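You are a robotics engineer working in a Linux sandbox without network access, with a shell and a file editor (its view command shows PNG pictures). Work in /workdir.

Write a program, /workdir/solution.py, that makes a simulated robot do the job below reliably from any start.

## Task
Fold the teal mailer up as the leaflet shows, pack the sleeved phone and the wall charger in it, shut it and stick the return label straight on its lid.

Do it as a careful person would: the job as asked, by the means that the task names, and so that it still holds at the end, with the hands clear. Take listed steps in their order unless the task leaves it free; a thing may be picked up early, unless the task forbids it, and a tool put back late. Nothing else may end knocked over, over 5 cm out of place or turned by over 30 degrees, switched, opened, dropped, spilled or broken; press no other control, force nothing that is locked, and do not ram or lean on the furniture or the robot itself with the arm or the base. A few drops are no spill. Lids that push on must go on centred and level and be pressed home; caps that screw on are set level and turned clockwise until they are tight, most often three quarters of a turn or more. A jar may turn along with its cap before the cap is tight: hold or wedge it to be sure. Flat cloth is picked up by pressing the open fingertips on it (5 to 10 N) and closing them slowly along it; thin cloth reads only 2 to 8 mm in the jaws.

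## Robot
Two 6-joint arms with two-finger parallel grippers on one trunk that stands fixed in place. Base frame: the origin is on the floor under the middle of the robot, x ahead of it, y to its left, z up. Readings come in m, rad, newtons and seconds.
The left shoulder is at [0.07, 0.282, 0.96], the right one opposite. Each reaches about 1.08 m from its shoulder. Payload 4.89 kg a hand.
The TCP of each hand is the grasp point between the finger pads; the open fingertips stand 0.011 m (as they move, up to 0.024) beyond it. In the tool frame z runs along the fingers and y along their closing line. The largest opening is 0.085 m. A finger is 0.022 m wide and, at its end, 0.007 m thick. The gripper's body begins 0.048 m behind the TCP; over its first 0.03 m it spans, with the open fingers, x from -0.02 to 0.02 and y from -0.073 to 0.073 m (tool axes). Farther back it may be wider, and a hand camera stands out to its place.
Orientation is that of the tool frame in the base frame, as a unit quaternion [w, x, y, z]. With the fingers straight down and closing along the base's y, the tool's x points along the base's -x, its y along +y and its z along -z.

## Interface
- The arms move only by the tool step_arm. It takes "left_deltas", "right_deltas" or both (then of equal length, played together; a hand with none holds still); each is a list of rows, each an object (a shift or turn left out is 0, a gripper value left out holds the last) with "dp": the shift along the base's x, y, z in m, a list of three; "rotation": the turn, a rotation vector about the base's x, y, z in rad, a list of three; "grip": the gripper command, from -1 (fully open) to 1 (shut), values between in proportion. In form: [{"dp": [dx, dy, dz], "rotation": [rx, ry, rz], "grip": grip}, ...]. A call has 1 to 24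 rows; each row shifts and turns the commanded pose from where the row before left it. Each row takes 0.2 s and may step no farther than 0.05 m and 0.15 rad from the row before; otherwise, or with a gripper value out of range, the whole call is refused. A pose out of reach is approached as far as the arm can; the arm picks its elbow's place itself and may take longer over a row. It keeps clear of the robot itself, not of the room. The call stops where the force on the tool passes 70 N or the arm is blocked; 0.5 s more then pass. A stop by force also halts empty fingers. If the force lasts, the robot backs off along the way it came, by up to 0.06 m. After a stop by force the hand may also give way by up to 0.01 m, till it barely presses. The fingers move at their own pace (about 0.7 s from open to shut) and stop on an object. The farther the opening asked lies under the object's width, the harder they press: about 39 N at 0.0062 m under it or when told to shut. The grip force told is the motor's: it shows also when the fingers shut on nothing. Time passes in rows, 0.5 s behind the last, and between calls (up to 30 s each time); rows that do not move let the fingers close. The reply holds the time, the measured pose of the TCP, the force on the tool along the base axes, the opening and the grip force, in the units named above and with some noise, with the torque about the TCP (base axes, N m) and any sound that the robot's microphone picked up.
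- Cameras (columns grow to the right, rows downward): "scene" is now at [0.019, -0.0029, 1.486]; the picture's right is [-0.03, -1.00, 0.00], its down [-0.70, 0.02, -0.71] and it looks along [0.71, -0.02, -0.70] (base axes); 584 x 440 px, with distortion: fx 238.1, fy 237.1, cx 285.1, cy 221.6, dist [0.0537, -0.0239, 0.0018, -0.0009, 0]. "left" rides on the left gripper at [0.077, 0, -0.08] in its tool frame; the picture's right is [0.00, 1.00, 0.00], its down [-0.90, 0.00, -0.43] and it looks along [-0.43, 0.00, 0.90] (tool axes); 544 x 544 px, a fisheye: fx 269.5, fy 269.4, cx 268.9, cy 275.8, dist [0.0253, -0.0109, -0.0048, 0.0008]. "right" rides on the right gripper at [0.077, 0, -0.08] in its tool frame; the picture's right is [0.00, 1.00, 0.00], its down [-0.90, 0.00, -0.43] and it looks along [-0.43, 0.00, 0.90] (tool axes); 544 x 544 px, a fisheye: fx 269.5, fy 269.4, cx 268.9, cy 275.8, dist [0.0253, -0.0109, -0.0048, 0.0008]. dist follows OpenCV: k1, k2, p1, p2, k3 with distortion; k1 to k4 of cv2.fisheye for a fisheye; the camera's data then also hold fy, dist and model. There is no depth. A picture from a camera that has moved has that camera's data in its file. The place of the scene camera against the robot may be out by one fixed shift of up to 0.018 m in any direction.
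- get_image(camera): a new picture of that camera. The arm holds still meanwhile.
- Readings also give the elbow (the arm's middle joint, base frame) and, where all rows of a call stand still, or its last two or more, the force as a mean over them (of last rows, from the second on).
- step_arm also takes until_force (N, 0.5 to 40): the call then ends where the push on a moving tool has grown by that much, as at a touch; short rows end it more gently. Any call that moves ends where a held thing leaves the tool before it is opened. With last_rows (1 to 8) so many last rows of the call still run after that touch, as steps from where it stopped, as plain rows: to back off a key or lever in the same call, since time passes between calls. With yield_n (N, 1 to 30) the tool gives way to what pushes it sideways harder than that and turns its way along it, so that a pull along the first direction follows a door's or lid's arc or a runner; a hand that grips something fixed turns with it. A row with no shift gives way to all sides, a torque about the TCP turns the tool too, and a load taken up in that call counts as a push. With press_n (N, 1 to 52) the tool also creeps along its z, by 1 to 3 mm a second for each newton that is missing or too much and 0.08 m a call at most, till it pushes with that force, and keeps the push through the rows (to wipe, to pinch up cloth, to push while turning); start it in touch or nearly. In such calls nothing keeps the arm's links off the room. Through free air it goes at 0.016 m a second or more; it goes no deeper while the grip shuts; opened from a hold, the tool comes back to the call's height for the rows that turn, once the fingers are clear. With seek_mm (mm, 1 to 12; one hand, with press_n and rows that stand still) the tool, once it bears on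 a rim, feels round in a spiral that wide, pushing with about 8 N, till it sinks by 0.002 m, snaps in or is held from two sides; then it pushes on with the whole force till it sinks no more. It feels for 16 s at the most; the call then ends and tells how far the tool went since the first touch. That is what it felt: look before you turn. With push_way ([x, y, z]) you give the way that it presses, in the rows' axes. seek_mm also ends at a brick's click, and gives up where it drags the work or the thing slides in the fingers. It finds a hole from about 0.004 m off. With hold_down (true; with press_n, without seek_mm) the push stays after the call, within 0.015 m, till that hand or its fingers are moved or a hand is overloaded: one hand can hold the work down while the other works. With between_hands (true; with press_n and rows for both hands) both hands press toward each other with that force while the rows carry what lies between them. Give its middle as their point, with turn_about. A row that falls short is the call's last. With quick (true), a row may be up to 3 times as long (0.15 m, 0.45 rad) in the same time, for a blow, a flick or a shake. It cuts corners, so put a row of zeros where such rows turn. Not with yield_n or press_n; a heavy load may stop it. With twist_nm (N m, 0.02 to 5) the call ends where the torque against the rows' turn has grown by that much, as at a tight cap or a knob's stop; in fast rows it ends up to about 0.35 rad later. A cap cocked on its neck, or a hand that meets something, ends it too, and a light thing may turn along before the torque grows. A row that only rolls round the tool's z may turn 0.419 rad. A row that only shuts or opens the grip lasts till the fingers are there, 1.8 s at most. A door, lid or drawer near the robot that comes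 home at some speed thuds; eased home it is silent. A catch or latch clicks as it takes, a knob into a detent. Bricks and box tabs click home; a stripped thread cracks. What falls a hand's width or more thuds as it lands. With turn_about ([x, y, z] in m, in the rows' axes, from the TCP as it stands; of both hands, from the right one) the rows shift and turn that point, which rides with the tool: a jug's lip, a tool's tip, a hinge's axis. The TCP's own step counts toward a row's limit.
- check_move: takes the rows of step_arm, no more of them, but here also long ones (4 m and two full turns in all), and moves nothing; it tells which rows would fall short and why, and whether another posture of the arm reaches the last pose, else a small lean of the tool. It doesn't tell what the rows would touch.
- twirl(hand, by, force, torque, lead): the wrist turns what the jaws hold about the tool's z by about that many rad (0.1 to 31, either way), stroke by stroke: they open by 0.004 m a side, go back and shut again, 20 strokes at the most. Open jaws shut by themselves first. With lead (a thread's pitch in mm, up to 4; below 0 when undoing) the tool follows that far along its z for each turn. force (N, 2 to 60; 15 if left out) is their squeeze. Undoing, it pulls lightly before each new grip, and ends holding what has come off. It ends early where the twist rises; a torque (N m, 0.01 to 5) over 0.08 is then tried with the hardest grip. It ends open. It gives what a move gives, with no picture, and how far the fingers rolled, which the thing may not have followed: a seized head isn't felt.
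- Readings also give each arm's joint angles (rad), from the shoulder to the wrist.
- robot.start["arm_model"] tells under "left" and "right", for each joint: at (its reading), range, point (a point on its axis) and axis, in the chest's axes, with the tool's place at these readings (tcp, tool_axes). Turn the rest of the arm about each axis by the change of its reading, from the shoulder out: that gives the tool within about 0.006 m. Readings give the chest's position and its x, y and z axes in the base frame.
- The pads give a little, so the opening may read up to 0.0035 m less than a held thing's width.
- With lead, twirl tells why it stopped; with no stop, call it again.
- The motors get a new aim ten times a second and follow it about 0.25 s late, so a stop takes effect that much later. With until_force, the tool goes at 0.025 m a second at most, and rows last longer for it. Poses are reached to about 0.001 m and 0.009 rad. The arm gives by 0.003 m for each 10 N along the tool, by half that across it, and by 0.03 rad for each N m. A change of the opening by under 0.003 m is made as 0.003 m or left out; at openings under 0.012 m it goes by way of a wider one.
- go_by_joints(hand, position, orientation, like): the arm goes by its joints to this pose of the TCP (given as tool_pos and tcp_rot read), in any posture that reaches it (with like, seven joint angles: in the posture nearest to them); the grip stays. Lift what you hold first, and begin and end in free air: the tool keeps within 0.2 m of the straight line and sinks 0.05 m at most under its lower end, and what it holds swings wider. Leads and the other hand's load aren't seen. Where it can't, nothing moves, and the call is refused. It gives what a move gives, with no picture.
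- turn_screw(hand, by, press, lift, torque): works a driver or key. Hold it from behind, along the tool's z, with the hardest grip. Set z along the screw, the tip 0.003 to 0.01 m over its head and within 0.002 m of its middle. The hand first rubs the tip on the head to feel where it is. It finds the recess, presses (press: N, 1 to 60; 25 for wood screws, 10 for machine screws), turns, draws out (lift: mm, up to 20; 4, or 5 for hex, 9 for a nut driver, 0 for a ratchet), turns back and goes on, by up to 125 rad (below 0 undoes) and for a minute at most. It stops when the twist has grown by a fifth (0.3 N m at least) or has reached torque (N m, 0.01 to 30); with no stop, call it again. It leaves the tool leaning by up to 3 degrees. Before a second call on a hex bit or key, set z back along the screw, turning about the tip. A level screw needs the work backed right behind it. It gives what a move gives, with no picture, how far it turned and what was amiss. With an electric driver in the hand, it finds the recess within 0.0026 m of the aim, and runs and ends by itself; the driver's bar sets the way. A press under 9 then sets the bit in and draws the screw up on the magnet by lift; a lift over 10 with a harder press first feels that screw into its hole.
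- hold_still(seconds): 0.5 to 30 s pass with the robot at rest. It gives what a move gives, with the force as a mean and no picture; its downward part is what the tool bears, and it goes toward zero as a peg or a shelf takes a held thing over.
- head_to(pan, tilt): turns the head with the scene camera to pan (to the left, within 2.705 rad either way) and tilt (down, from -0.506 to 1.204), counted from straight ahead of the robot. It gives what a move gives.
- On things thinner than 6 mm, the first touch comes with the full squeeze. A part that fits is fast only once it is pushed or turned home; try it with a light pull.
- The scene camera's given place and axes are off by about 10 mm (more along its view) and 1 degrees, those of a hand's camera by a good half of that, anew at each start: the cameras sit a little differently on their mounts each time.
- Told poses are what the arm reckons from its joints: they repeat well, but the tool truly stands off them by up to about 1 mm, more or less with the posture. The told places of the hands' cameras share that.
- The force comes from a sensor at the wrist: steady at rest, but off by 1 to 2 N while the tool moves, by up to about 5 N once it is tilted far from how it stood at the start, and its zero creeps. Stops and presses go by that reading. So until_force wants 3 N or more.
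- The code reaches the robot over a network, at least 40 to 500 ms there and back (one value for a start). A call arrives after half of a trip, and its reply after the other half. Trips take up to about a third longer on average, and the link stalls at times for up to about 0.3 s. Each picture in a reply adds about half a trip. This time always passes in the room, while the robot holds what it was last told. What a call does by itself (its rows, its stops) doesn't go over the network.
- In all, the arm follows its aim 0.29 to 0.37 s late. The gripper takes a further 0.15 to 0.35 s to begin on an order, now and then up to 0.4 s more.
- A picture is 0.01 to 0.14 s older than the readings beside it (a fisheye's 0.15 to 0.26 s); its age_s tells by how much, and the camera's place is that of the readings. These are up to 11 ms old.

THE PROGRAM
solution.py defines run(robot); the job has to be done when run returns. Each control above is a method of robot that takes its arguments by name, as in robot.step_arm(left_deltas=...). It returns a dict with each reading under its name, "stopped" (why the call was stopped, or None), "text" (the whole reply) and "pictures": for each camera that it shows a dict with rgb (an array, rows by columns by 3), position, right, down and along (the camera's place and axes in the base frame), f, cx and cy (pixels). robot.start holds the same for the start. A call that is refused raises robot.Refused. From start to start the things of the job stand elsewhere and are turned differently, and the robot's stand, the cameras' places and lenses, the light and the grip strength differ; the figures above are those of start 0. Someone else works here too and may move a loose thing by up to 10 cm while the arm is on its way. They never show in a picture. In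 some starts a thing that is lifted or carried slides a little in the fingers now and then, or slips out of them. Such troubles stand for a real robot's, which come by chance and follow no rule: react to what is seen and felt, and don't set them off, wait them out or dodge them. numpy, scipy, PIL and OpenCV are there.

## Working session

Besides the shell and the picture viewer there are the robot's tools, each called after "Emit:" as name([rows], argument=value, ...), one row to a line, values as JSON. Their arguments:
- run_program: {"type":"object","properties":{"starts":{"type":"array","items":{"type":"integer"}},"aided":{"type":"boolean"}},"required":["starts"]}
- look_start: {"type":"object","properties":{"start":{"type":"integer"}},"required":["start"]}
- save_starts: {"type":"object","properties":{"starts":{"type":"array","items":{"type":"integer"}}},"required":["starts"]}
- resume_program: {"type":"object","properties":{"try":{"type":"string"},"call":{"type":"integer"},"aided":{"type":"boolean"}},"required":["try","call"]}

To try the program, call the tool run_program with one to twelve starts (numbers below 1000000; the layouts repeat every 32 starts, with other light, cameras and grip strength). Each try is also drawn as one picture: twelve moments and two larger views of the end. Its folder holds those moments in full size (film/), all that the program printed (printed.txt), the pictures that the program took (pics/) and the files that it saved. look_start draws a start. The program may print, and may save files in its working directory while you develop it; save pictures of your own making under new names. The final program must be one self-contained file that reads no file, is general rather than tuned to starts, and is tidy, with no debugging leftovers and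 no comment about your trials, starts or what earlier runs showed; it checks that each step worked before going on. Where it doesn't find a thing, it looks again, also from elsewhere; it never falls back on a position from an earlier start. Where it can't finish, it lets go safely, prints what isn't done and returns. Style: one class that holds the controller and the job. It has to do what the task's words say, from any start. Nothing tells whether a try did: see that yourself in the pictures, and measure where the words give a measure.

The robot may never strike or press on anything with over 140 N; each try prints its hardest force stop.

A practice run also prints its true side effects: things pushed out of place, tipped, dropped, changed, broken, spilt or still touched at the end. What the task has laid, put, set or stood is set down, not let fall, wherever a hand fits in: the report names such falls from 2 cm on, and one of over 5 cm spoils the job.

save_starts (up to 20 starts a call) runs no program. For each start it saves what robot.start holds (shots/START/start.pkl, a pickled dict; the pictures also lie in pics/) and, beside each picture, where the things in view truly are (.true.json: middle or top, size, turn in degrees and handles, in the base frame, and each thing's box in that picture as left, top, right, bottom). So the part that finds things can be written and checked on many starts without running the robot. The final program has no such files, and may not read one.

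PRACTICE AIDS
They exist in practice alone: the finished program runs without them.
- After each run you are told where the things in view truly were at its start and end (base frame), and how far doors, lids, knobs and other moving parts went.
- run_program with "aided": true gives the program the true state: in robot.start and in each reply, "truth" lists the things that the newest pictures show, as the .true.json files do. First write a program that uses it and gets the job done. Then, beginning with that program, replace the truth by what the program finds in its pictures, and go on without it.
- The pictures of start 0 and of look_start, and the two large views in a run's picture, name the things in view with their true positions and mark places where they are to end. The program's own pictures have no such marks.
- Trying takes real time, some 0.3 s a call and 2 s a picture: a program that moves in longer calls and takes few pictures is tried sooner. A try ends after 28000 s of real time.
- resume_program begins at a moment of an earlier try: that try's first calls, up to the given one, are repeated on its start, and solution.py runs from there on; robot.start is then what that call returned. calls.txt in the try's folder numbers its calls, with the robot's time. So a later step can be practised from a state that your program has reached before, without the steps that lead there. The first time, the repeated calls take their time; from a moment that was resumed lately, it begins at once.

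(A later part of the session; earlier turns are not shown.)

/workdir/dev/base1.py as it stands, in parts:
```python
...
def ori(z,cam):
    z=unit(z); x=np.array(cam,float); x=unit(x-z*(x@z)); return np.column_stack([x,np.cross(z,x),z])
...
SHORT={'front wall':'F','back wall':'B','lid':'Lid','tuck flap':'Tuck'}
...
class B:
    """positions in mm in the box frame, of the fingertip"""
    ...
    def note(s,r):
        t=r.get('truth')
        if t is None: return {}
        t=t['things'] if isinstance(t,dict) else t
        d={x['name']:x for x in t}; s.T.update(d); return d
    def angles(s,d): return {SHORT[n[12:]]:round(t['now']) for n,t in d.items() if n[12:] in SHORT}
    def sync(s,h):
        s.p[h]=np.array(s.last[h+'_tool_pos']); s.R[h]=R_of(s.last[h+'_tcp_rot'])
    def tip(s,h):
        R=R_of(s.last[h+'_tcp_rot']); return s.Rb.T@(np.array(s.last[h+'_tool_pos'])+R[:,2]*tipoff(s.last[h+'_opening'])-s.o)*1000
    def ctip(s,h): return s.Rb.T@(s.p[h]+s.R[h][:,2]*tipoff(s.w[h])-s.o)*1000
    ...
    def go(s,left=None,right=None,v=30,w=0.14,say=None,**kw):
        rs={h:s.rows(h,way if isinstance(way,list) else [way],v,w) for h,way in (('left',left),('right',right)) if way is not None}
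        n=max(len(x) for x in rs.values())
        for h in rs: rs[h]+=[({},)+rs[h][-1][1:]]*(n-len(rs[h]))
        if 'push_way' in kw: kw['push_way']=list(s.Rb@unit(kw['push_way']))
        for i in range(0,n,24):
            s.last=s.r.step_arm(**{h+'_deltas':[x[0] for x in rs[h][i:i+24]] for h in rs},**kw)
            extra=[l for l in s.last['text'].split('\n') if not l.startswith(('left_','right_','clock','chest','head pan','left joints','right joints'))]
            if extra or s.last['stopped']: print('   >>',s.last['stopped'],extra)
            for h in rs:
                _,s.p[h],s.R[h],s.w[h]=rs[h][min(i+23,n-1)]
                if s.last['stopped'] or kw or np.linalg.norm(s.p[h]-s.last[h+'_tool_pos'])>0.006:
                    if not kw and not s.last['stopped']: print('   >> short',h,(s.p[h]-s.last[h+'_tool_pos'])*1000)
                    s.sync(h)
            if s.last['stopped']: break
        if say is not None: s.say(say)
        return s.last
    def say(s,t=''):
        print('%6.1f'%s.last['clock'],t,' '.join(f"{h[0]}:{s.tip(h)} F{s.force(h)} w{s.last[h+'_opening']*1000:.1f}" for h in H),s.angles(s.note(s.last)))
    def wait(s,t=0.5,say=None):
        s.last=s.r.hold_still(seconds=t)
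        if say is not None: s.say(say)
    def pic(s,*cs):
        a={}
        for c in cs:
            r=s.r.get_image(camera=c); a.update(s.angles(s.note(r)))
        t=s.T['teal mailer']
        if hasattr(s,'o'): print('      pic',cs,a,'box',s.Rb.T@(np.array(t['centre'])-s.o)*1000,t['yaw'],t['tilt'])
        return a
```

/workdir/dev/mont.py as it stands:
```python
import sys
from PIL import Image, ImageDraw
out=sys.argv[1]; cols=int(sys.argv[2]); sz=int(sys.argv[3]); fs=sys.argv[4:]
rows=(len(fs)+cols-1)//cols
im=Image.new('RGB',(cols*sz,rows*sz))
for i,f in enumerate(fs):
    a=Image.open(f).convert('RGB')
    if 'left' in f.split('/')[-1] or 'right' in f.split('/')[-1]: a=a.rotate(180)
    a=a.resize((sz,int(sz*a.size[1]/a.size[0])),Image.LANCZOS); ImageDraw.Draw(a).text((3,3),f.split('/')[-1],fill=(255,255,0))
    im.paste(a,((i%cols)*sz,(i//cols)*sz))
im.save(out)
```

Emit:
run_program(starts=[0], aided=true)

```text
start 0: the program ran to its end; ended at 50 s after 27 calls; force stops 0; side effects: rp box is still touched; picture: runs/006_start0/film.png
truly, at the start (base frame, m): teal mailer middle [0.759, -0.109, 0.741], turned -109.0 degrees; sleeved phone middle [0.713, 0.157, 0.748], turned 75.0 degrees; teal mailer inside top [0.763, -0.111, 0.743], turned -109.0 degrees; wall charger middle [0.907, 0.265, 0.751], turned -97.0 degrees; return label middle [0.878, 0.15, 0.793], turned -120.0 degrees; teal mailer right front ear middle [0.648, -0.186, 0.741], turned to -0.0 degrees (shut 90.0, open 0.0); teal mailer right inner wall middle [0.701, -0.281, 0.741], turned to 0.0 degrees (shut 90.0, open 0.0); teal mailer right wall top middle [0.711, -0.251, 0.741], turned to 0.0 degrees (shut 90.0, open 0.0); teal mailer right outer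 wall middle [0.721, -0.221, 0.741], turned to -0.0 degrees (shut 90.0, open 0.0); orange silicone pad middle [0.707, 0.423, 0.753], turned -90.0 degrees; teal mailer right back ear middle [0.8, -0.237, 0.741], turned to 0.0 degrees (shut 90.0, open 0.0); teal mailer front wall middle [0.682, -0.083, 0.741], turned to 0.0 degrees (shut 90.0, open 0.0); pressure plate middle [0.795, 0.423, 0.755], turned -90.0 degrees; grey press parts mat middle [0.811, 0.423, 0.745], turned -90.0 degrees; brass thumb nut middle [0.717, 0.524, 0.748], turned -90.0 degrees; teal mailer back wall middle [0.836, -0.135, 0.741], turned to -0.0 degrees (shut 90.0, open 0.0)
truly, at the end (base frame, m): teal mailer middle [0.759, -0.11, 0.741], turned -109.0 degrees; sleeved phone middle [0.713, 0.157, 0.748], turned 75.0 degrees; teal mailer inside top [0.763, -0.111, 0.743], turned -109.0 degrees; return label middle [0.878, 0.15, 0.793], turned -120.0 degrees; teal mailer right inner wall middle [0.701, -0.282, 0.742], turned to -0.0 degrees (shut 90.0, open 0.0); teal mailer left outer wall middle [0.797, 0.001, 0.742], turned to 0.0 degrees (shut 90.0, open 0.0); teal mailer back wall middle [0.836, -0.136, 0.741], turned to 0.0 degrees (shut 90.0, open 0.0); teal mailer front wall middle [0.682, -0.084, 0.742], turned to 0.0 degrees (shut 90.0, open 0.0); teal mailer right wall top middle [0.711, -0.252, 0.742], turned to -0.0 degrees (shut 90.0, open 0.0); teal mailer left back ear middle [0.869, -0.033, 0.742], turned to 0.0 degrees (shut 90.0, open 0.0); teal mailer left front ear middle [0.718, 0.018, 0.742], turned to 0.0 degrees (shut 90.0, open 0.0); teal mailer left wall top middle [0.807, 0.032, 0.742], turned to -0.0 degrees (shut 90.0, open 0.0); teal mailer right outer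 wall middle [0.721, -0.221, 0.742], turned to 0.0 degrees (shut 90.0, open 0.0); teal mailer left inner wall middle [0.817, 0.062, 0.742], turned to -0.0 degrees (shut 90.0, open 0.0); teal mailer right front ear middle [0.649, -0.187, 0.742], turned to 0.0 degrees (shut 90.0, open 0.0); teal mailer right back ear middle [0.8, -0.238, 0.742], turned to 0.0 degrees (shut 90.0, open 0.0)
truly, parts that move: teal mailer right front ear turns from 90 (shut) to 0 (open) degrees: -0 at the start, -0 to -0 on the way, 0 at the end; teal mailer right inner wall turns from 90 (shut) to 0 (open) degrees: 0 at the start, 0 to 0 on the way, -0 at the end; teal mailer right wall top turns from 90 (shut) to 0 (open) degrees: 0 at the start, 0 to 0 on the way, -0 at the end; teal mailer right outer wall turns from 90 (shut) to 0 (open) degrees: -0 at the start, -0 to -0 on the way, 0 at the end; teal mailer right back ear turns from 90 (shut) to 0 (open) degrees: 0 at the start, 0 to 0 on the way, 0 at the end; teal mailer front wall turns from 90 (shut) to 0 (open) degrees: 0 at the start, 0 to 0 on the way, 0 at the end; teal mailer back wall turns from 90 (shut) to 0 (open) degrees: -0 at the start, -0 to -0 on the way, 0 at the end; teal mailer left outer wall turns from 90 (shut) to 0 (open) degrees: -0 at the start, -0 to -0 on the way, 0 at the end
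0, 'F': 0, 'lBE': 0, 'lFE': 0, 'lT': 0, 'rFE': 0, 'rBE': 0}
  23.7 lift l:[-29.2   0.6   3.2] F[-3.8 -3.3 14.2] w0.0 r:[195.8   1.9  19. ] F[-0.1  0.2  0. ] w0.0 {'rI': 0, 'rT': 0, 'lO': 0, 'rO': 0, 'B': 0, 'F': 0, 'lBE': 0, 'lFE': 0, 'lT': 0, 'rBE': 0, 'rFE': 0}
  25.7 lift l:[-29.2   0.6   3.2] F[-3.9 -3.1 14.3] w0.0 r:[189.2   1.7  24.6] F[-0.8  0.4  0. ] w0.0 {'rI': 0, 'rT': 0, 'lO': 0, 'rO': 0, 'B': 0, 'F': 0, 'lBE': 0, 'lFE': 0, 'lT': 0, 'rFE': 0, 'rBE': 0}
  27.6 lift l:[-29.1   0.6   3.2] F[-3.8 -3.3 14.4] w0.0 r:[182.5   1.2  31. ] F[-0.1  0.6  0.9] w0.0 {'rI': 0, 'rT': 0, 'lO': 0, 'rO': 0, 'B': 0, 'F': 0, 'lBE': 0, 'lFE': 0, 'lT': 0, 'rFE': 0, 'rBE': 0}
      pic ('right', 'left') {'rI': 0, 'rT': 0, 'lO': 0, 'rO': 0, 'B': 0, 'F': 0, 'lBE': 0, 'lFE': 0, 'lT': 0, 'rFE': 0, 'rBE': 0} box [0.9 0.3 1. ] -109.0 0
  29.3 push l:[-29.1   0.7   3.2] F[-3.6 -3.  14.3] w0.0 r:[172.    1.3  31.3] F[0.1 0.4 0.3] w0.0 {'rI': 0, 'rT': 0, 'rO': 0, 'lO': 0, 'B': 0, 'F': 0, 'lBE': 0, 'lFE': 0, 'lT': 0, 'rFE': 0, 'rBE': 0}
  30.9 push l:[-29.1   0.7   3.2] F[-3.8 -3.2 14.4] w0.0 r:[161.8   1.4  31.3] F[-0.3  0.9 -0.1] w0.0 {'rT': 0, 'rI': 0, 'rO': 0, 'lO': 0, 'B': 0, 'F': 0, 'lBE': 0, 'lFE': 0, 'rFE': 0, 'rBE': 0, 'lT': 0}
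  32.4 push l:[-29.1   0.8   3.2] F[-3.6 -2.9 14.3] w0.0 r:[151.5   1.8  31.1] F[-0.4  0.9  0.3] w0.0 {'rT': 0, 'rI': 0, 'rO': 0, 'lO': 0, 'B': 0, 'F': 0, 'rBE': 0, 'rFE': 0, 'lBE': 0, 'lFE': 0, 'lT': 0}
  34.0 push l:[-29.    0.8   3.2] F[-3.4 -3.1 13.9] w0.0 r:[140.8   2.   31.5] F[-0.1  0.6  0.4] w0.0 {'rT': 0, 'rO': 0, 'rI': 0, 'lO': 0, 'B': 0, 'F': 0, 'rBE': 0, 'rFE': 0, 'lBE': 0, 'lFE': 0, 'lT': 0}
      pic ('right', 'left') {'rT': 0, 'rO': 0, 'rI': 0, 'lO': 0, 'B': 0, 'F': 0, 'rBE': 0, 'rFE': 0, 'lBE': 0, 'lFE': 0, 'lT': 0} box [0.9 0.3 1. ] -109.0 0
  38.7 back l:[-29.    0.8   3.2] F[-3.5 -2.7 14.3] w0.0 r:[234.1   0.3  40.5] F[-0.8  0.1  0.4] w0.0 {'rI': 0, 'lO': 0, 'B': 0, 'F': 0, 'rT': 0, 'lBE': 0, 'lFE': 0, 'lT': 0, 'rO': 0, 'lI': 0, 'rFE': 0}
      pic ('right',) {'rI': 0, 'lO': 0, 'B': 0, 'F': 0, 'rT': 0, 'lBE': 0, 'lFE': 0, 'lT': 0, 'rO': 0, 'lI': 0, 'rFE': 0} box [0.9 0.3 1. ] -109.0 0
  49.4 w l:[-29.    0.8   3.3] F[-2.9 -2.4 14.1] w0.0 r:[233.9   0.3  40.5] F[-0.7  0.1  0.3] w0.0 {'rI': 0, 'lO': 0, 'B': 0, 'F': 0, 'rT': 0, 'lBE': 0, 'lFE': 0, 'lT': 0, 'rO': 0, 'lI': 0, 'rFE': 0}
      pic ('right',) {'rI': 0, 'lO': 0, 'B': 0, 'F': 0, 'rT': 0, 'lBE': 0, 'lFE': 0, 'lT': 0, 'rO': 0, 'lI': 0, 'rFE': 0} box [0.9 0.3 1. ] -109.0 0
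```

```bash
cd /workdir; cut -c1-190 runs/006_start0/printed.txt | head -24; python3 dev/mont.py v/a.png 3 600 runs/006_start0/pics/0[1-9]*.png; ls -la --time-style=full-iso runs/006_start0 runs/006_start0/pics | cut -c30-
```

```text
   5.0 above l:[-30.1  -0.   15.7] F[0.5 0.2 1.2] w0.0 r:[235.   -0.1   7.7] F[-0.1 -0.   0.5] w0.0 {'rI': 0, 'lO': 0, 'rT': 0, 'B': 0, 'F': 0, 'lBE': 0, 'lFE': 0, 'lT': 0, 'rO': 0, 'lI': 0,
   >> stopped in row 7 (left hand): the force on the tool changed by as much as was asked; the commanded pose now lies on the row's line, as far along as the tool got ["stopped in row 7 (lef
   6.9 touch l:[-30.    0.2   4.2] F[ 0.7 -0.3  2.6] w0.0 r:[235.   -0.2   7.8] F[-0.2 -0.2  0.4] w0.0 {'rI': 0, 'lO': 0, 'rT': 0, 'B': 0, 'F': 0, 'lBE': 0, 'lFE': 0, 'lT': 0, 'rO': 0, 'lI':
   8.7 hold l:[-29.4   0.4   3.2] F[-4.1 -3.5 14.3] w0.0 r:[235.   -0.4   8.1] F[-0.1 -0.3  0.4] w0.0 {'rI': 0, 'lO': 0, 'rT': 0, 'B': 0, 'F': 0, 'lBE': 0, 'lFE': 0, 'lT': 0, 'rO': 0, 'lI': 
   >> stopped in row 7 (right hand): the force on the tool changed by as much as was asked; the commanded pose now lies on the row's line, as far along as the tool got ["stopped in row 7 (ri
  10.6 table l:[-29.4   0.4   3.2] F[-4.1 -3.6 14.3] w0.0 r:[234.7  -0.9  -0.3] F[-0.1  0.2  1. ] w0.0 {'rI': 0, 'lO': 0, 'rT': 0, 'B': 0, 'F': 0, 'lBE': 0, 'lFE': 0, 'lT': 0, 'rO': 0, 'lI':
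  11.7 w l:[-29.4   0.4   3.2] F[-4.1 -3.4 14. ] w0.0 r:[234.7  -0.8  -0. ] F[-0.2  0.3  1.2] w0.0 {'rI': 0, 'lO': 0, 'rT': 0, 'B': 0, 'F': 0, 'lBE': 0, 'lFE': 0, 'lT': 0, 'rO': 0, 'lI': 0, 
  12.6 up l:[-29.4   0.4   3.2] F[-4.  -3.2 14.1] w0.0 r:[234.9   0.7   0.5] F[0.3 0.  1. ] w0.0 {'rI': 0, 'lO': 0, 'rT': 0, 'B': 0, 'F': 0, 'lBE': 0, 'lFE': 0, 'lT': 0, 'rO': 0, 'lI': 0, 'r
  13.7 w l:[-29.3   0.4   3.2] F[-4.  -3.2 14.1] w0.0 r:[235.    0.3   0.8] F[0.2 0.1 1.1] w0.0 {'rI': 0, 'lO': 0, 'rT': 0, 'B': 0, 'F': 0, 'lBE': 0, 'lFE': 0, 'lT': 0, 'rO': 0, 'lI': 0, 'rF
   >> stopped in row 12 (right hand): the force on the tool changed by as much as was asked; the commanded pose now lies on the row's line, as far along as the tool got ["stopped in row 12 (
  16.7 edge l:[-29.4   0.5   3.2] F[-4.1 -4.  14.3] w0.0 r:[215.4   0.6   1.7] F[-0.1  0.4  1.4] w0.0 {'rI': 0, 'rT': 0, 'lO': 0, 'B': 0, 'F': 0, 'rO': 0, 'lBE': 0, 'lFE': 0, 'lT': 0, 'rFE':
  17.8 w l:[-29.4   0.5   3.2] F[-4.5 -3.6 14.3] w0.0 r:[215.2   1.    1.5] F[ 0.2 -0.6  2.8] w0.0 {'rI': 0, 'rT': 0, 'lO': 0, 'B': 0, 'F': 0, 'rO': 0, 'lBE': 0, 'lFE': 0, 'lT': 0, 'rFE': 0,
      pic ('right',) {'rI': 0, 'rT': 0, 'lO': 0, 'B': 0, 'F': 0, 'rO': 0, 'lBE': 0, 'lFE': 0, 'lT': 0, 'rFE': 0, 'rBE': 0} box [0.9 0.3 1. ] -109.0 0
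  19.8 lift l:[-29.3   0.5   3.2] F[-4.1 -3.7 14.5] w0.0 r:[210.1   1.6   6.7] F[-0.4  1.2  0.6] w0.0 {'rI': 0, 'rT': 0, 'lO': 0, 'B': 0, 'F': 0, 'rO': 0, 'lBE': 0, 'lFE': 0, 'lT': 0, 'rFE':
  21.8 lift l:[-29.2   0.6   3.2] F[-4.  -3.3 14.1] w0.0 r:[203.2   0.9  13.1] F[-0.3  0.3  0. ] w0.0 {'rI': 0, 'rT': 0, 'lO': 0, 'rO': 0, 'B': 0, 'F': 0, 'lBE': 0, 'lFE': 0, 'lT': 0, 'rFE':
  23.7 lift l:[-29.2   0.6   3.2] F[-3.8 -3.3 14.2] w0.0 r:[195.8   1.9  19. ] F[-0.1  0.2  0. ] w0.0 {'rI': 0, 'rT': 0, 'lO': 0, 'rO': 0, 'B': 0, 'F': 0, 'lBE': 0, 'lFE': 0, 'lT': 0, 'rBE':
  25.7 lift l:[-29.2   0.6   3.2] F[-3.9 -3.1 14.3] w0.0 r:[189.2   1.7  24.6] F[-0.8  0.4  0. ] w0.0 {'rI': 0, 'rT': 0, 'lO': 0, 'rO': 0, 'B': 0, 'F': 0, 'lBE': 0, 'lFE': 0, 'lT': 0, 'rFE':
  27.6 lift l:[-29.1   0.6   3.2] F[-3.8 -3.3 14.4] w0.0 r:[182.5   1.2  31. ] F[-0.1  0.6  0.9] w0.0 {'rI': 0, 'rT': 0, 'lO': 0, 'rO': 0, 'B': 0, 'F': 0, 'lBE': 0, 'lFE': 0, 'lT': 0, 'rFE':
      pic ('right', 'left') {'rI': 0, 'rT': 0, 'lO': 0, 'rO': 0, 'B': 0, 'F': 0, 'lBE': 0, 'lFE': 0, 'lT': 0, 'rFE': 0, 'rBE': 0} box [0.9 0.3 1. ] -109.0 0
  29.3 push l:[-29.1   0.7   3.2] F[-3.6 -3.  14.3] w0.0 r:[172.    1.3  31.3] F[0.1 0.4 0.3] w0.0 {'rI': 0, 'rT': 0, 'rO': 0, 'lO': 0, 'B': 0, 'F': 0, 'lBE': 0, 'lFE': 0, 'lT': 0, 'rFE': 0,
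  30.9 push l:[-29.1   0.7   3.2] F[-3.8 -3.2 14.4] w0.0 r:[161.8   1.4  31.3] F[-0.3  0.9 -0.1] w0.0 {'rT': 0, 'rI': 0, 'rO': 0, 'lO': 0, 'B': 0, 'F': 0, 'lBE': 0, 'lFE': 0, 'rFE': 0, 'rBE'
  32.4 push l:[-29.1   0.8   3.2] F[-3.6 -2.9 14.3] w0.0 r:[151.5   1.8  31.1] F[-0.4  0.9  0.3] w0.0 {'rT': 0, 'rI': 0, 'rO': 0, 'lO': 0, 'B': 0, 'F': 0, 'rBE': 0, 'rFE': 0, 'lBE': 0, 'lFE'
  34.0 push l:[-29.    0.8   3.2] F[-3.4 -3.1 13.9] w0.0 r:[140.8   2.   31.5] F[-0.1  0.6  0.4] w0.0 {'rT': 0, 'rO': 0, 'rI': 0, 'lO': 0, 'B': 0, 'F': 0, 'rBE': 0, 'rFE': 0, 'lBE': 0, 'lFE'
      pic ('right', 'left') {'rT': 0, 'rO': 0, 'rI': 0, 'lO': 0, 'B': 0, 'F': 0, 'rBE': 0, 'rFE': 0, 'lBE': 0, 'lFE': 0, 'lT': 0} box [0.9 0.3 1. ] -109.0 0


096 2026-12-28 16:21:07.095648303 +0000 .
096 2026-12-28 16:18:12.855640954 +0000 ..
516 1970-01-01 00:00:00.000000000 +0000 calls.txt
096 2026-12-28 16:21:07.083648302 +0000 film
552 1970-01-01 00:00:00.000000000 +0000 film.png
096 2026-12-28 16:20:26.657691283 +0000 pics
812 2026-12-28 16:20:26.667646598 +0000 printed.txt
761 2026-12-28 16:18:12.863187616 +0000 solution.py



96 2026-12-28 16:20:26.657691283 +0000 .
96 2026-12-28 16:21:07.095648303 +0000 ..
69 1970-01-01 00:00:00.000000000 +0000 000_left.json
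82 1970-01-01 00:00:00.000000000 +0000 000_left.png
73 1970-01-01 00:00:00.000000000 +0000 000_right.json
45 1970-01-01 00:00:00.000000000 +0000 000_right.png
76 1970-01-01 00:00:00.000000000 +0000 000_scene.json
76 1970-01-01 00:00:00.000000000 +0000 000_scene.png
74 1970-01-01 00:00:00.000000000 +0000 013_right.json
41 1970-01-01 00:00:00.000000000 +0000 013_right.png
76 1970-01-01 00:00:00.000000000 +0000 021_right.json
58 1970-01-01 00:00:00.000000000 +0000 021_right.png
77 1970-01-01 00:00:00.000000000 +0000 022_left.json
06 1970-01-01 00:00:00.000000000 +0000 022_left.png
77 1970-01-01 00:00:00.000000000 +0000 028_right.json
66 1970-01-01 00:00:00.000000000 +0000 028_right.png
74 1970-01-01 00:00:00.000000000 +0000 029_left.json
22 1970-01-01 00:00:00.000000000 +0000 029_left.png
75 1970-01-01 00:00:00.000000000 +0000 031_right.json
29 1970-01-01 00:00:00.000000000 +0000 031_right.png
74 1970-01-01 00:00:00.000000000 +0000 034_right.json
69 1970-01-01 00:00:00.000000000 +0000 034_right.png
```

View /workdir/v/a.png

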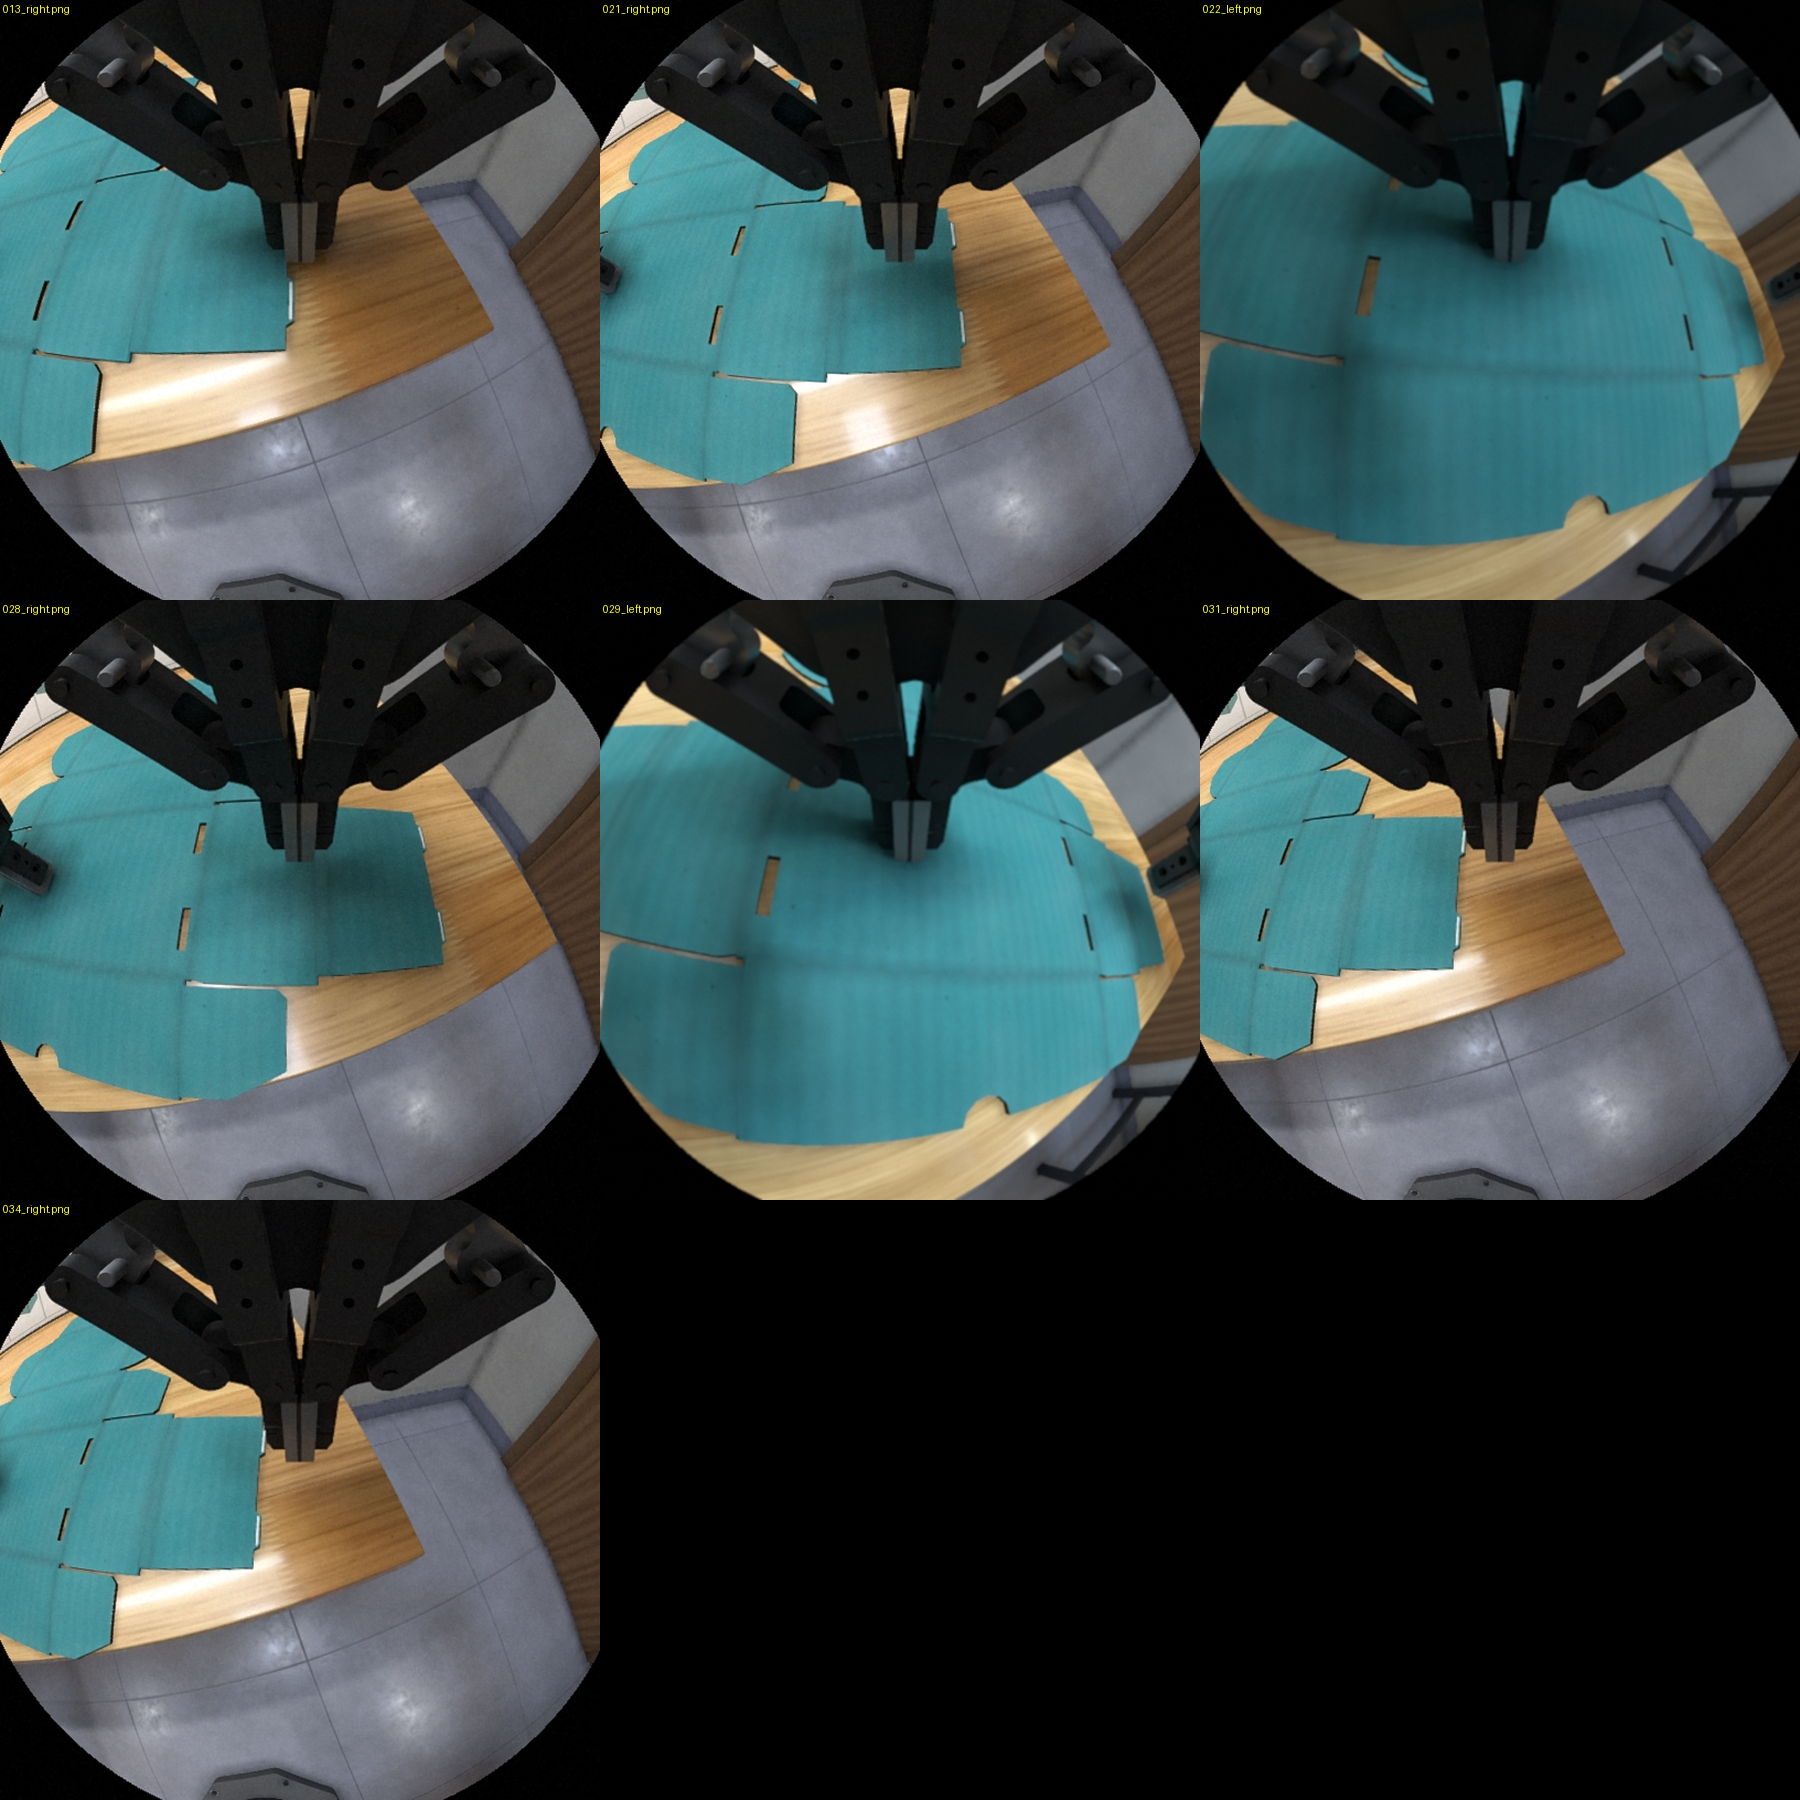

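```bash
cd /workdir; python3 - <<'EOF'
s=open('dev/base1.py').read()
s=s.replace("if extra or s.last['stopped']: print('   >>',s.last['stopped'],extra)","if extra: print('   >>',' | '.join(e[:130] for e in extra))")
s=s.replace("return {SHORT[n[12:]]:round(t['now']) for n,t in d.items() if n[12:] in SHORT}","return {SHORT[n[12:]]:round(t['now']) for n,t in sorted(d.items()) if n[12:] in SHORT}")
s=s.replace("s.angles(s.note(s.last)))","s.fmt(s.angles(s.note(s.last))))")
s=s.replace("print('      pic',cs,a,","print('      pic',cs,s.fmt(a),")
s=s.replace("    def sync(s,h):","    def fmt(s,a): return ' '.join(f'{k}={v}' for k,v in a.items() if v)\n    def sync(s,h):")
open('dev/base1.py','w').write(s)
EOF
cat dev/base1.py > solution.py; cat >> solution.py <<'EOF'
def run(robot):
    b=B(robot)
    # pad inner face, tool leaning outward by 8 deg, opening 50
    a=np.radians(8); RR=ori([-np.sin(a),0,-np.cos(a)],[0,-1,0]); e=np.array([np.cos(a),0,-np.sin(a)])*25
    b.go(right=[(np.array([222,0,8])-e,RR,50)],say='above')
    b.go(right=(np.array([222,0,-5])-e,),v=2,until_force=3,say='table')
    b.wait(say='w')
    z=b.tip('right')[2]
    b.go(right=((200-e[0],0,z+0.3),),v=2,until_force=5,say='edge')
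    b.wait(say='w')
    b.pic('right')
    for i in range(4):
        t=b.ctip('right')
        b.go(right=(t+[0,0,6],),v=1.5,press_n=5,push_way=[-1,0,0],say='lift')
    b.pic('right')
    for i in range(4):
        t=b.ctip('right')
        b.go(right=(t+[-10,0,0],),v=5,say='push')
    b.pic('right')
    b.go(right=((215,0,40),),v=10,say='back')
    b.wait(3,say='w')
EOF
```

```text
(no output)
```

Emit:
resume_program(try="runs/006_start0", call=3, aided=true)

```text
start 0: the program ran to its end; ended at 35 s after 18 calls; force stops 0; side effects: rp box is still touched; picture: runs/007_start0/film.png
truly, at the start (base frame, m): teal mailer middle [0.759, -0.109, 0.741], turned -109.0 degrees; sleeved phone middle [0.713, 0.157, 0.748], turned 75.0 degrees; teal mailer inside top [0.763, -0.111, 0.743], turned -109.0 degrees; wall charger middle [0.907, 0.265, 0.751], turned -97.0 degrees; return label middle [0.878, 0.15, 0.793], turned -120.0 degrees; teal mailer right front ear middle [0.648, -0.186, 0.741], turned to -0.0 degrees (shut 90.0, open 0.0); teal mailer right inner wall middle [0.701, -0.281, 0.741], turned to 0.0 degrees (shut 90.0, open 0.0); teal mailer right wall top middle [0.711, -0.251, 0.741], turned to 0.0 degrees (shut 90.0, open 0.0); teal mailer right outer wall middle [0.721, -0.221, 0.741], turned to -0.0 degrees (shut 90.0, open 0.0); orange silicone pad middle [0.707, 0.423, 0.753], turned -90.0 degrees; teal mailer right back ear middle [0.8, -0.237, 0.741], turned to 0.0 degrees (shut 90.0, open 0.0); teal mailer front wall middle [0.682, -0.083, 0.741], turned to 0.0 degrees (shut 90.0, open 0.0); pressure plate middle [0.795, 0.423, 0.755], turned -90.0 degrees; grey press parts mat middle [0.811, 0.423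, 0.745], turned -90.0 degrees; brass thumb nut middle [0.717, 0.524, 0.748], turned -90.0 degrees; teal mailer back wall middle [0.836, -0.135, 0.741], turned to -0.0 degrees (shut 90.0, open 0.0)
truly, at the end (base frame, m): teal mailer middle [0.759, -0.11, 0.741], turned -109.0 degrees; sleeved phone middle [0.713, 0.157, 0.748], turned 75.0 degrees; teal mailer inside top [0.763, -0.111, 0.743], turned -109.0 degrees; wall charger middle [0.907, 0.265, 0.751], turned -97.0 degrees; return label middle [0.878, 0.15, 0.793], turned -120.0 degrees; teal mailer right inner wall middle [0.701, -0.282, 0.742], turned to -0.0 degrees (shut 90.0, open 0.0); teal mailer left outer wall middle [0.797, 0.001, 0.742], turned to 0.0 degrees (shut 90.0, open 0.0); teal mailer right wall top middle [0.711, -0.252, 0.742], turned to 0.0 degrees (shut 90.0, open 0.0); teal mailer back wall middle [0.836, -0.136, 0.741], turned to 0.0 degrees (shut 90.0, open 0.0); teal mailer front wall middle [0.682, -0.084, 0.742], turned to 0.0 degrees (shut 90.0, open 0.0); teal mailer left back ear middle [0.869, -0.033, 0.742], turned to 0.0 degrees (shut 90.0, open 0.0); teal mailer left front ear middle [0.718, 0.018, 0.742], turned to 0.0 degrees (shut 90.0, open 0.0); teal mailer left wall top middle [0.807, 0.032, 0.742], turned to -0.0 degrees (shut 90.0, open 0.0); teal mailer right outer wall middle [0.722, -0.221, 0.742], turned to 0.0 degrees (shut 90.0, open 0.0); teal mailer left inner wall middle [0.817, 0.062, 0.742], turned to -0.0 degrees (shut 90.0, open 0.0); teal mailer right front ear middle [0.649, -0.187, 0.742], turned to 0.0 degrees (shut 90.0, open 0.0)
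truly, parts that move: teal mailer right front ear turns from 90 (shut) to 0 (open) degrees: -0 at the start, -0 to -0 on the way, 0 at the end; teal mailer right inner wall turns from 90 (shut) to 0 (open) degrees: 0 at the start, 0 to 0 on the way, -0 at the end; teal mailer right wall top turns from 90 (shut) to 0 (open) degrees: 0 at the start, 0 to 0 on the way, 0 at the end; teal mailer right outer wall turns from 90 (shut) to 0 (open) degrees: -0 at the start, -0 to -0 on the way, 0 at the end; teal mailer right back ear turns from 90 (shut) to 0 (open) degrees: 0 at the start, 0 to 0 on the way, 0 at the end; teal mailer front wall turns from 90 (shut) to 0 (open) degrees: 0 at the start, 0 to 0 on the way, 0 at the end; teal mailer back wall turns from 90 (shut) to 0 (open) degrees: -0 at the start, -0 to -0 on the way, 0 at the end; teal mailer left outer wall turns from 90 (shut) to 0 (open) degrees: -0 at the start, -0 to -0 on the way, 0 at the end
  10.5 above l:[-30.6  -0.1   3.3] F[-4.  -3.3 14.4] w0.0 r:[196.9  -0.3  11.8] F[0.3 0.7 0.2] w50.5 
   >> stopped in row 6 (right hand): the force on the tool changed by as much as was asked; the commanded pose now lies on the row's lin
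  12.4 table l:[-30.5  -0.1   3.3] F[-3.8 -3.1 14.3] w0.0 r:[196.8  -0.4   4.1] F[-0.3  0.6  0.1] w50.5 
  13.5 w l:[-30.5  -0.1   3.3] F[-4.  -3.2 14.1] w0.0 r:[196.8  -0.2   4.4] F[-0.5  0.9  0.2] w50.5 
   >> stopped in row 11 (right hand): the force on the tool changed by as much as was asked; the commanded pose now lies on the row's li
  16.3 edge l:[-30.5   0.    3.3] F[-3.9 -3.2 13.9] w0.0 r:[180.6   0.7   6.4] F[-1.3 -0.5  2.9] w50.5 
  17.4 w l:[-30.4   0.1   3.3] F[-4.2 -3.4 14.4] w0.0 r:[180.9   0.9   6.1] F[-0.6  0.4  4.7] w50.5 
      pic ('right',)  box [0. 0. 1.] -109.0 0
  19.0 lift l:[-30.4   0.1   3.3] F[-4.  -3.4 14.4] w0.0 r:[174.9   0.7  10.7] F[0.1 0.  0.3] w50.5 
  20.6 lift l:[-30.4   0.1   3.3] F[-3.9 -3.5 14.4] w0.0 r:[169.2   0.9  16.6] F[0.4 0.1 0.2] w50.5 
  22.1 lift l:[-30.3   0.1   3.3] F[-4.  -3.3 14.2] w0.0 r:[163.7   0.4  22.7] F[-0.2 -0.1  0.3] w50.5 
  23.7 lift l:[-30.3   0.1   3.3] F[-3.6 -3.3 14.3] w0.0 r:[157.8   1.4  28.9] F[0.3 0.2 0.2] w50.5 
      pic ('right',)  box [0. 0. 1.] -109.0 0
  24.9 push l:[-30.3   0.1   3.3] F[-4.  -3.4 14.2] w0.0 r:[148.2   0.5  28.3] F[-0.   0.6  0.2] w50.5 
  26.1 push l:[-30.3   0.1   3.3] F[-3.8 -3.1 14.4] w0.0 r:[138.4   0.8  29. ] F[-0.3  0.4  0.5] w50.5 
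  27.2 push l:[-30.3   0.1   3.3] F[-4.  -3.3 14.3] w0.0 r:[128.5   0.4  28.9] F[0.1 0.3 0.8] w50.5 
  28.4 push l:[-30.2   0.2   3.3] F[-3.8 -3.4 14.5] w0.0 r:[118.8   0.9  28.9] F[0.8 0.3 0.3] w50.5 
      pic ('right',)  box [0. 0. 1.] -109.0 0
  31.2 back l:[-30.2   0.3   3.3] F[-3.8 -3.1 14.3] w0.0 r:[215.2  -1.2  39.2] F[-0.6  0.1  0.1] w50.5 
  34.8 w l:[-30.2   0.5   3.3] F[-3.7 -2.9 14.3] w0.0 r:[214.9  -1.4  39.6] F[-0.5  0.   0.4] w50.5
```

```bash
cd /workdir; cat $(ls -d runs/* | tail -1)/printed.txt
```

```text
  10.5 above l:[-30.6  -0.1   3.3] F[-4.  -3.3 14.4] w0.0 r:[196.9  -0.3  11.8] F[0.3 0.7 0.2] w50.5 
   >> stopped in row 6 (right hand): the force on the tool changed by as much as was asked; the commanded pose now lies on the row's lin
  12.4 table l:[-30.5  -0.1   3.3] F[-3.8 -3.1 14.3] w0.0 r:[196.8  -0.4   4.1] F[-0.3  0.6  0.1] w50.5 
  13.5 w l:[-30.5  -0.1   3.3] F[-4.  -3.2 14.1] w0.0 r:[196.8  -0.2   4.4] F[-0.5  0.9  0.2] w50.5 
   >> stopped in row 11 (right hand): the force on the tool changed by as much as was asked; the commanded pose now lies on the row's li
  16.3 edge l:[-30.5   0.    3.3] F[-3.9 -3.2 13.9] w0.0 r:[180.6   0.7   6.4] F[-1.3 -0.5  2.9] w50.5 
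  17.4 w l:[-30.4   0.1   3.3] F[-4.2 -3.4 14.4] w0.0 r:[180.9   0.9   6.1] F[-0.6  0.4  4.7] w50.5 
      pic ('right',)  box [0. 0. 1.] -109.0 0
  19.0 lift l:[-30.4   0.1   3.3] F[-4.  -3.4 14.4] w0.0 r:[174.9   0.7  10.7] F[0.1 0.  0.3] w50.5 
  20.6 lift l:[-30.4   0.1   3.3] F[-3.9 -3.5 14.4] w0.0 r:[169.2   0.9  16.6] F[0.4 0.1 0.2] w50.5 
  22.1 lift l:[-30.3   0.1   3.3] F[-4.  -3.3 14.2] w0.0 r:[163.7   0.4  22.7] F[-0.2 -0.1  0.3] w50.5 
  23.7 lift l:[-30.3   0.1   3.3] F[-3.6 -3.3 14.3] w0.0 r:[157.8   1.4  28.9] F[0.3 0.2 0.2] w50.5 
      pic ('right',)  box [0. 0. 1.] -109.0 0
  24.9 push l:[-30.3   0.1   3.3] F[-4.  -3.4 14.2] w0.0 r:[148.2   0.5  28.3] F[-0.   0.6  0.2] w50.5 
  26.1 push l:[-30.3   0.1   3.3] F[-3.8 -3.1 14.4] w0.0 r:[138.4   0.8  29. ] F[-0.3  0.4  0.5] w50.5 
  27.2 push l:[-30.3   0.1   3.3] F[-4.  -3.3 14.3] w0.0 r:[128.5   0.4  28.9] F[0.1 0.3 0.8] w50.5 
  28.4 push l:[-30.2   0.2   3.3] F[-3.8 -3.4 14.5] w0.0 r:[118.8   0.9  28.9] F[0.8 0.3 0.3] w50.5 
      pic ('right',)  box [0. 0. 1.] -109.0 0
  31.2 back l:[-30.2   0.3   3.3] F[-3.8 -3.1 14.3] w0.0 r:[215.2  -1.2  39.2] F[-0.6  0.1  0.1] w50.5 
  34.8 w l:[-30.2   0.5   3.3] F[-3.7 -2.9 14.3] w0.0 r:[214.9  -1.4  39.6] F[-0.5  0.   0.4] w50.5 
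```

```bash
cd /workdir; python3 -c "
from PIL import Image
import glob
f=sorted(glob.glob('runs/007_start0/pics/*_right.png'));print(f)
a=Image.open(f[-3]).rotate(180).crop((150,100,450,350)).resize((900,750),Image.LANCZOS)
b=Image.open('runs/006_start0/pics/013_right.png').rotate(180).crop((200,160,350,285)).resize((900,750),Image.LANCZOS)
im=Image.new('RGB',(1800,750));im.paste(a,(0,0));im.paste(b,(900,0));im=im.point(lambda v:255*(v/255)**0.6);im.save('v/a.png')
"; cat dev/base1.py > solution.py; cat >> solution.py <<'EOF'
def run(robot):
    b=B(robot)
    # flat side of the shut fingers
    RR=ori([0,0,-1],[1,0,0])
    b.go(right=[((226,0,8),ori([0,0,-1],[1,-1,0]),0),((226,0,4),RR)],say='above',w=0.149)
    b.go(right=((226,0,-0.3),),v=2,say='table')
    for x in (222,221,220,219,218,217):
        b.go(right=[((x,0,-0.3),),(None,),(None,)],say='in')
    b.pic('right')
    for z in (1,3,6,10):
        b.go(right=[((217-z*z/114,0,z),),(None,),(None,)],v=2,say='up')
    b.pic('right')
EOF
```

```text
['runs/007_start0/pics/012_right.png', 'runs/007_start0/pics/018_right.png', 'runs/007_start0/pics/024_right.png']
```

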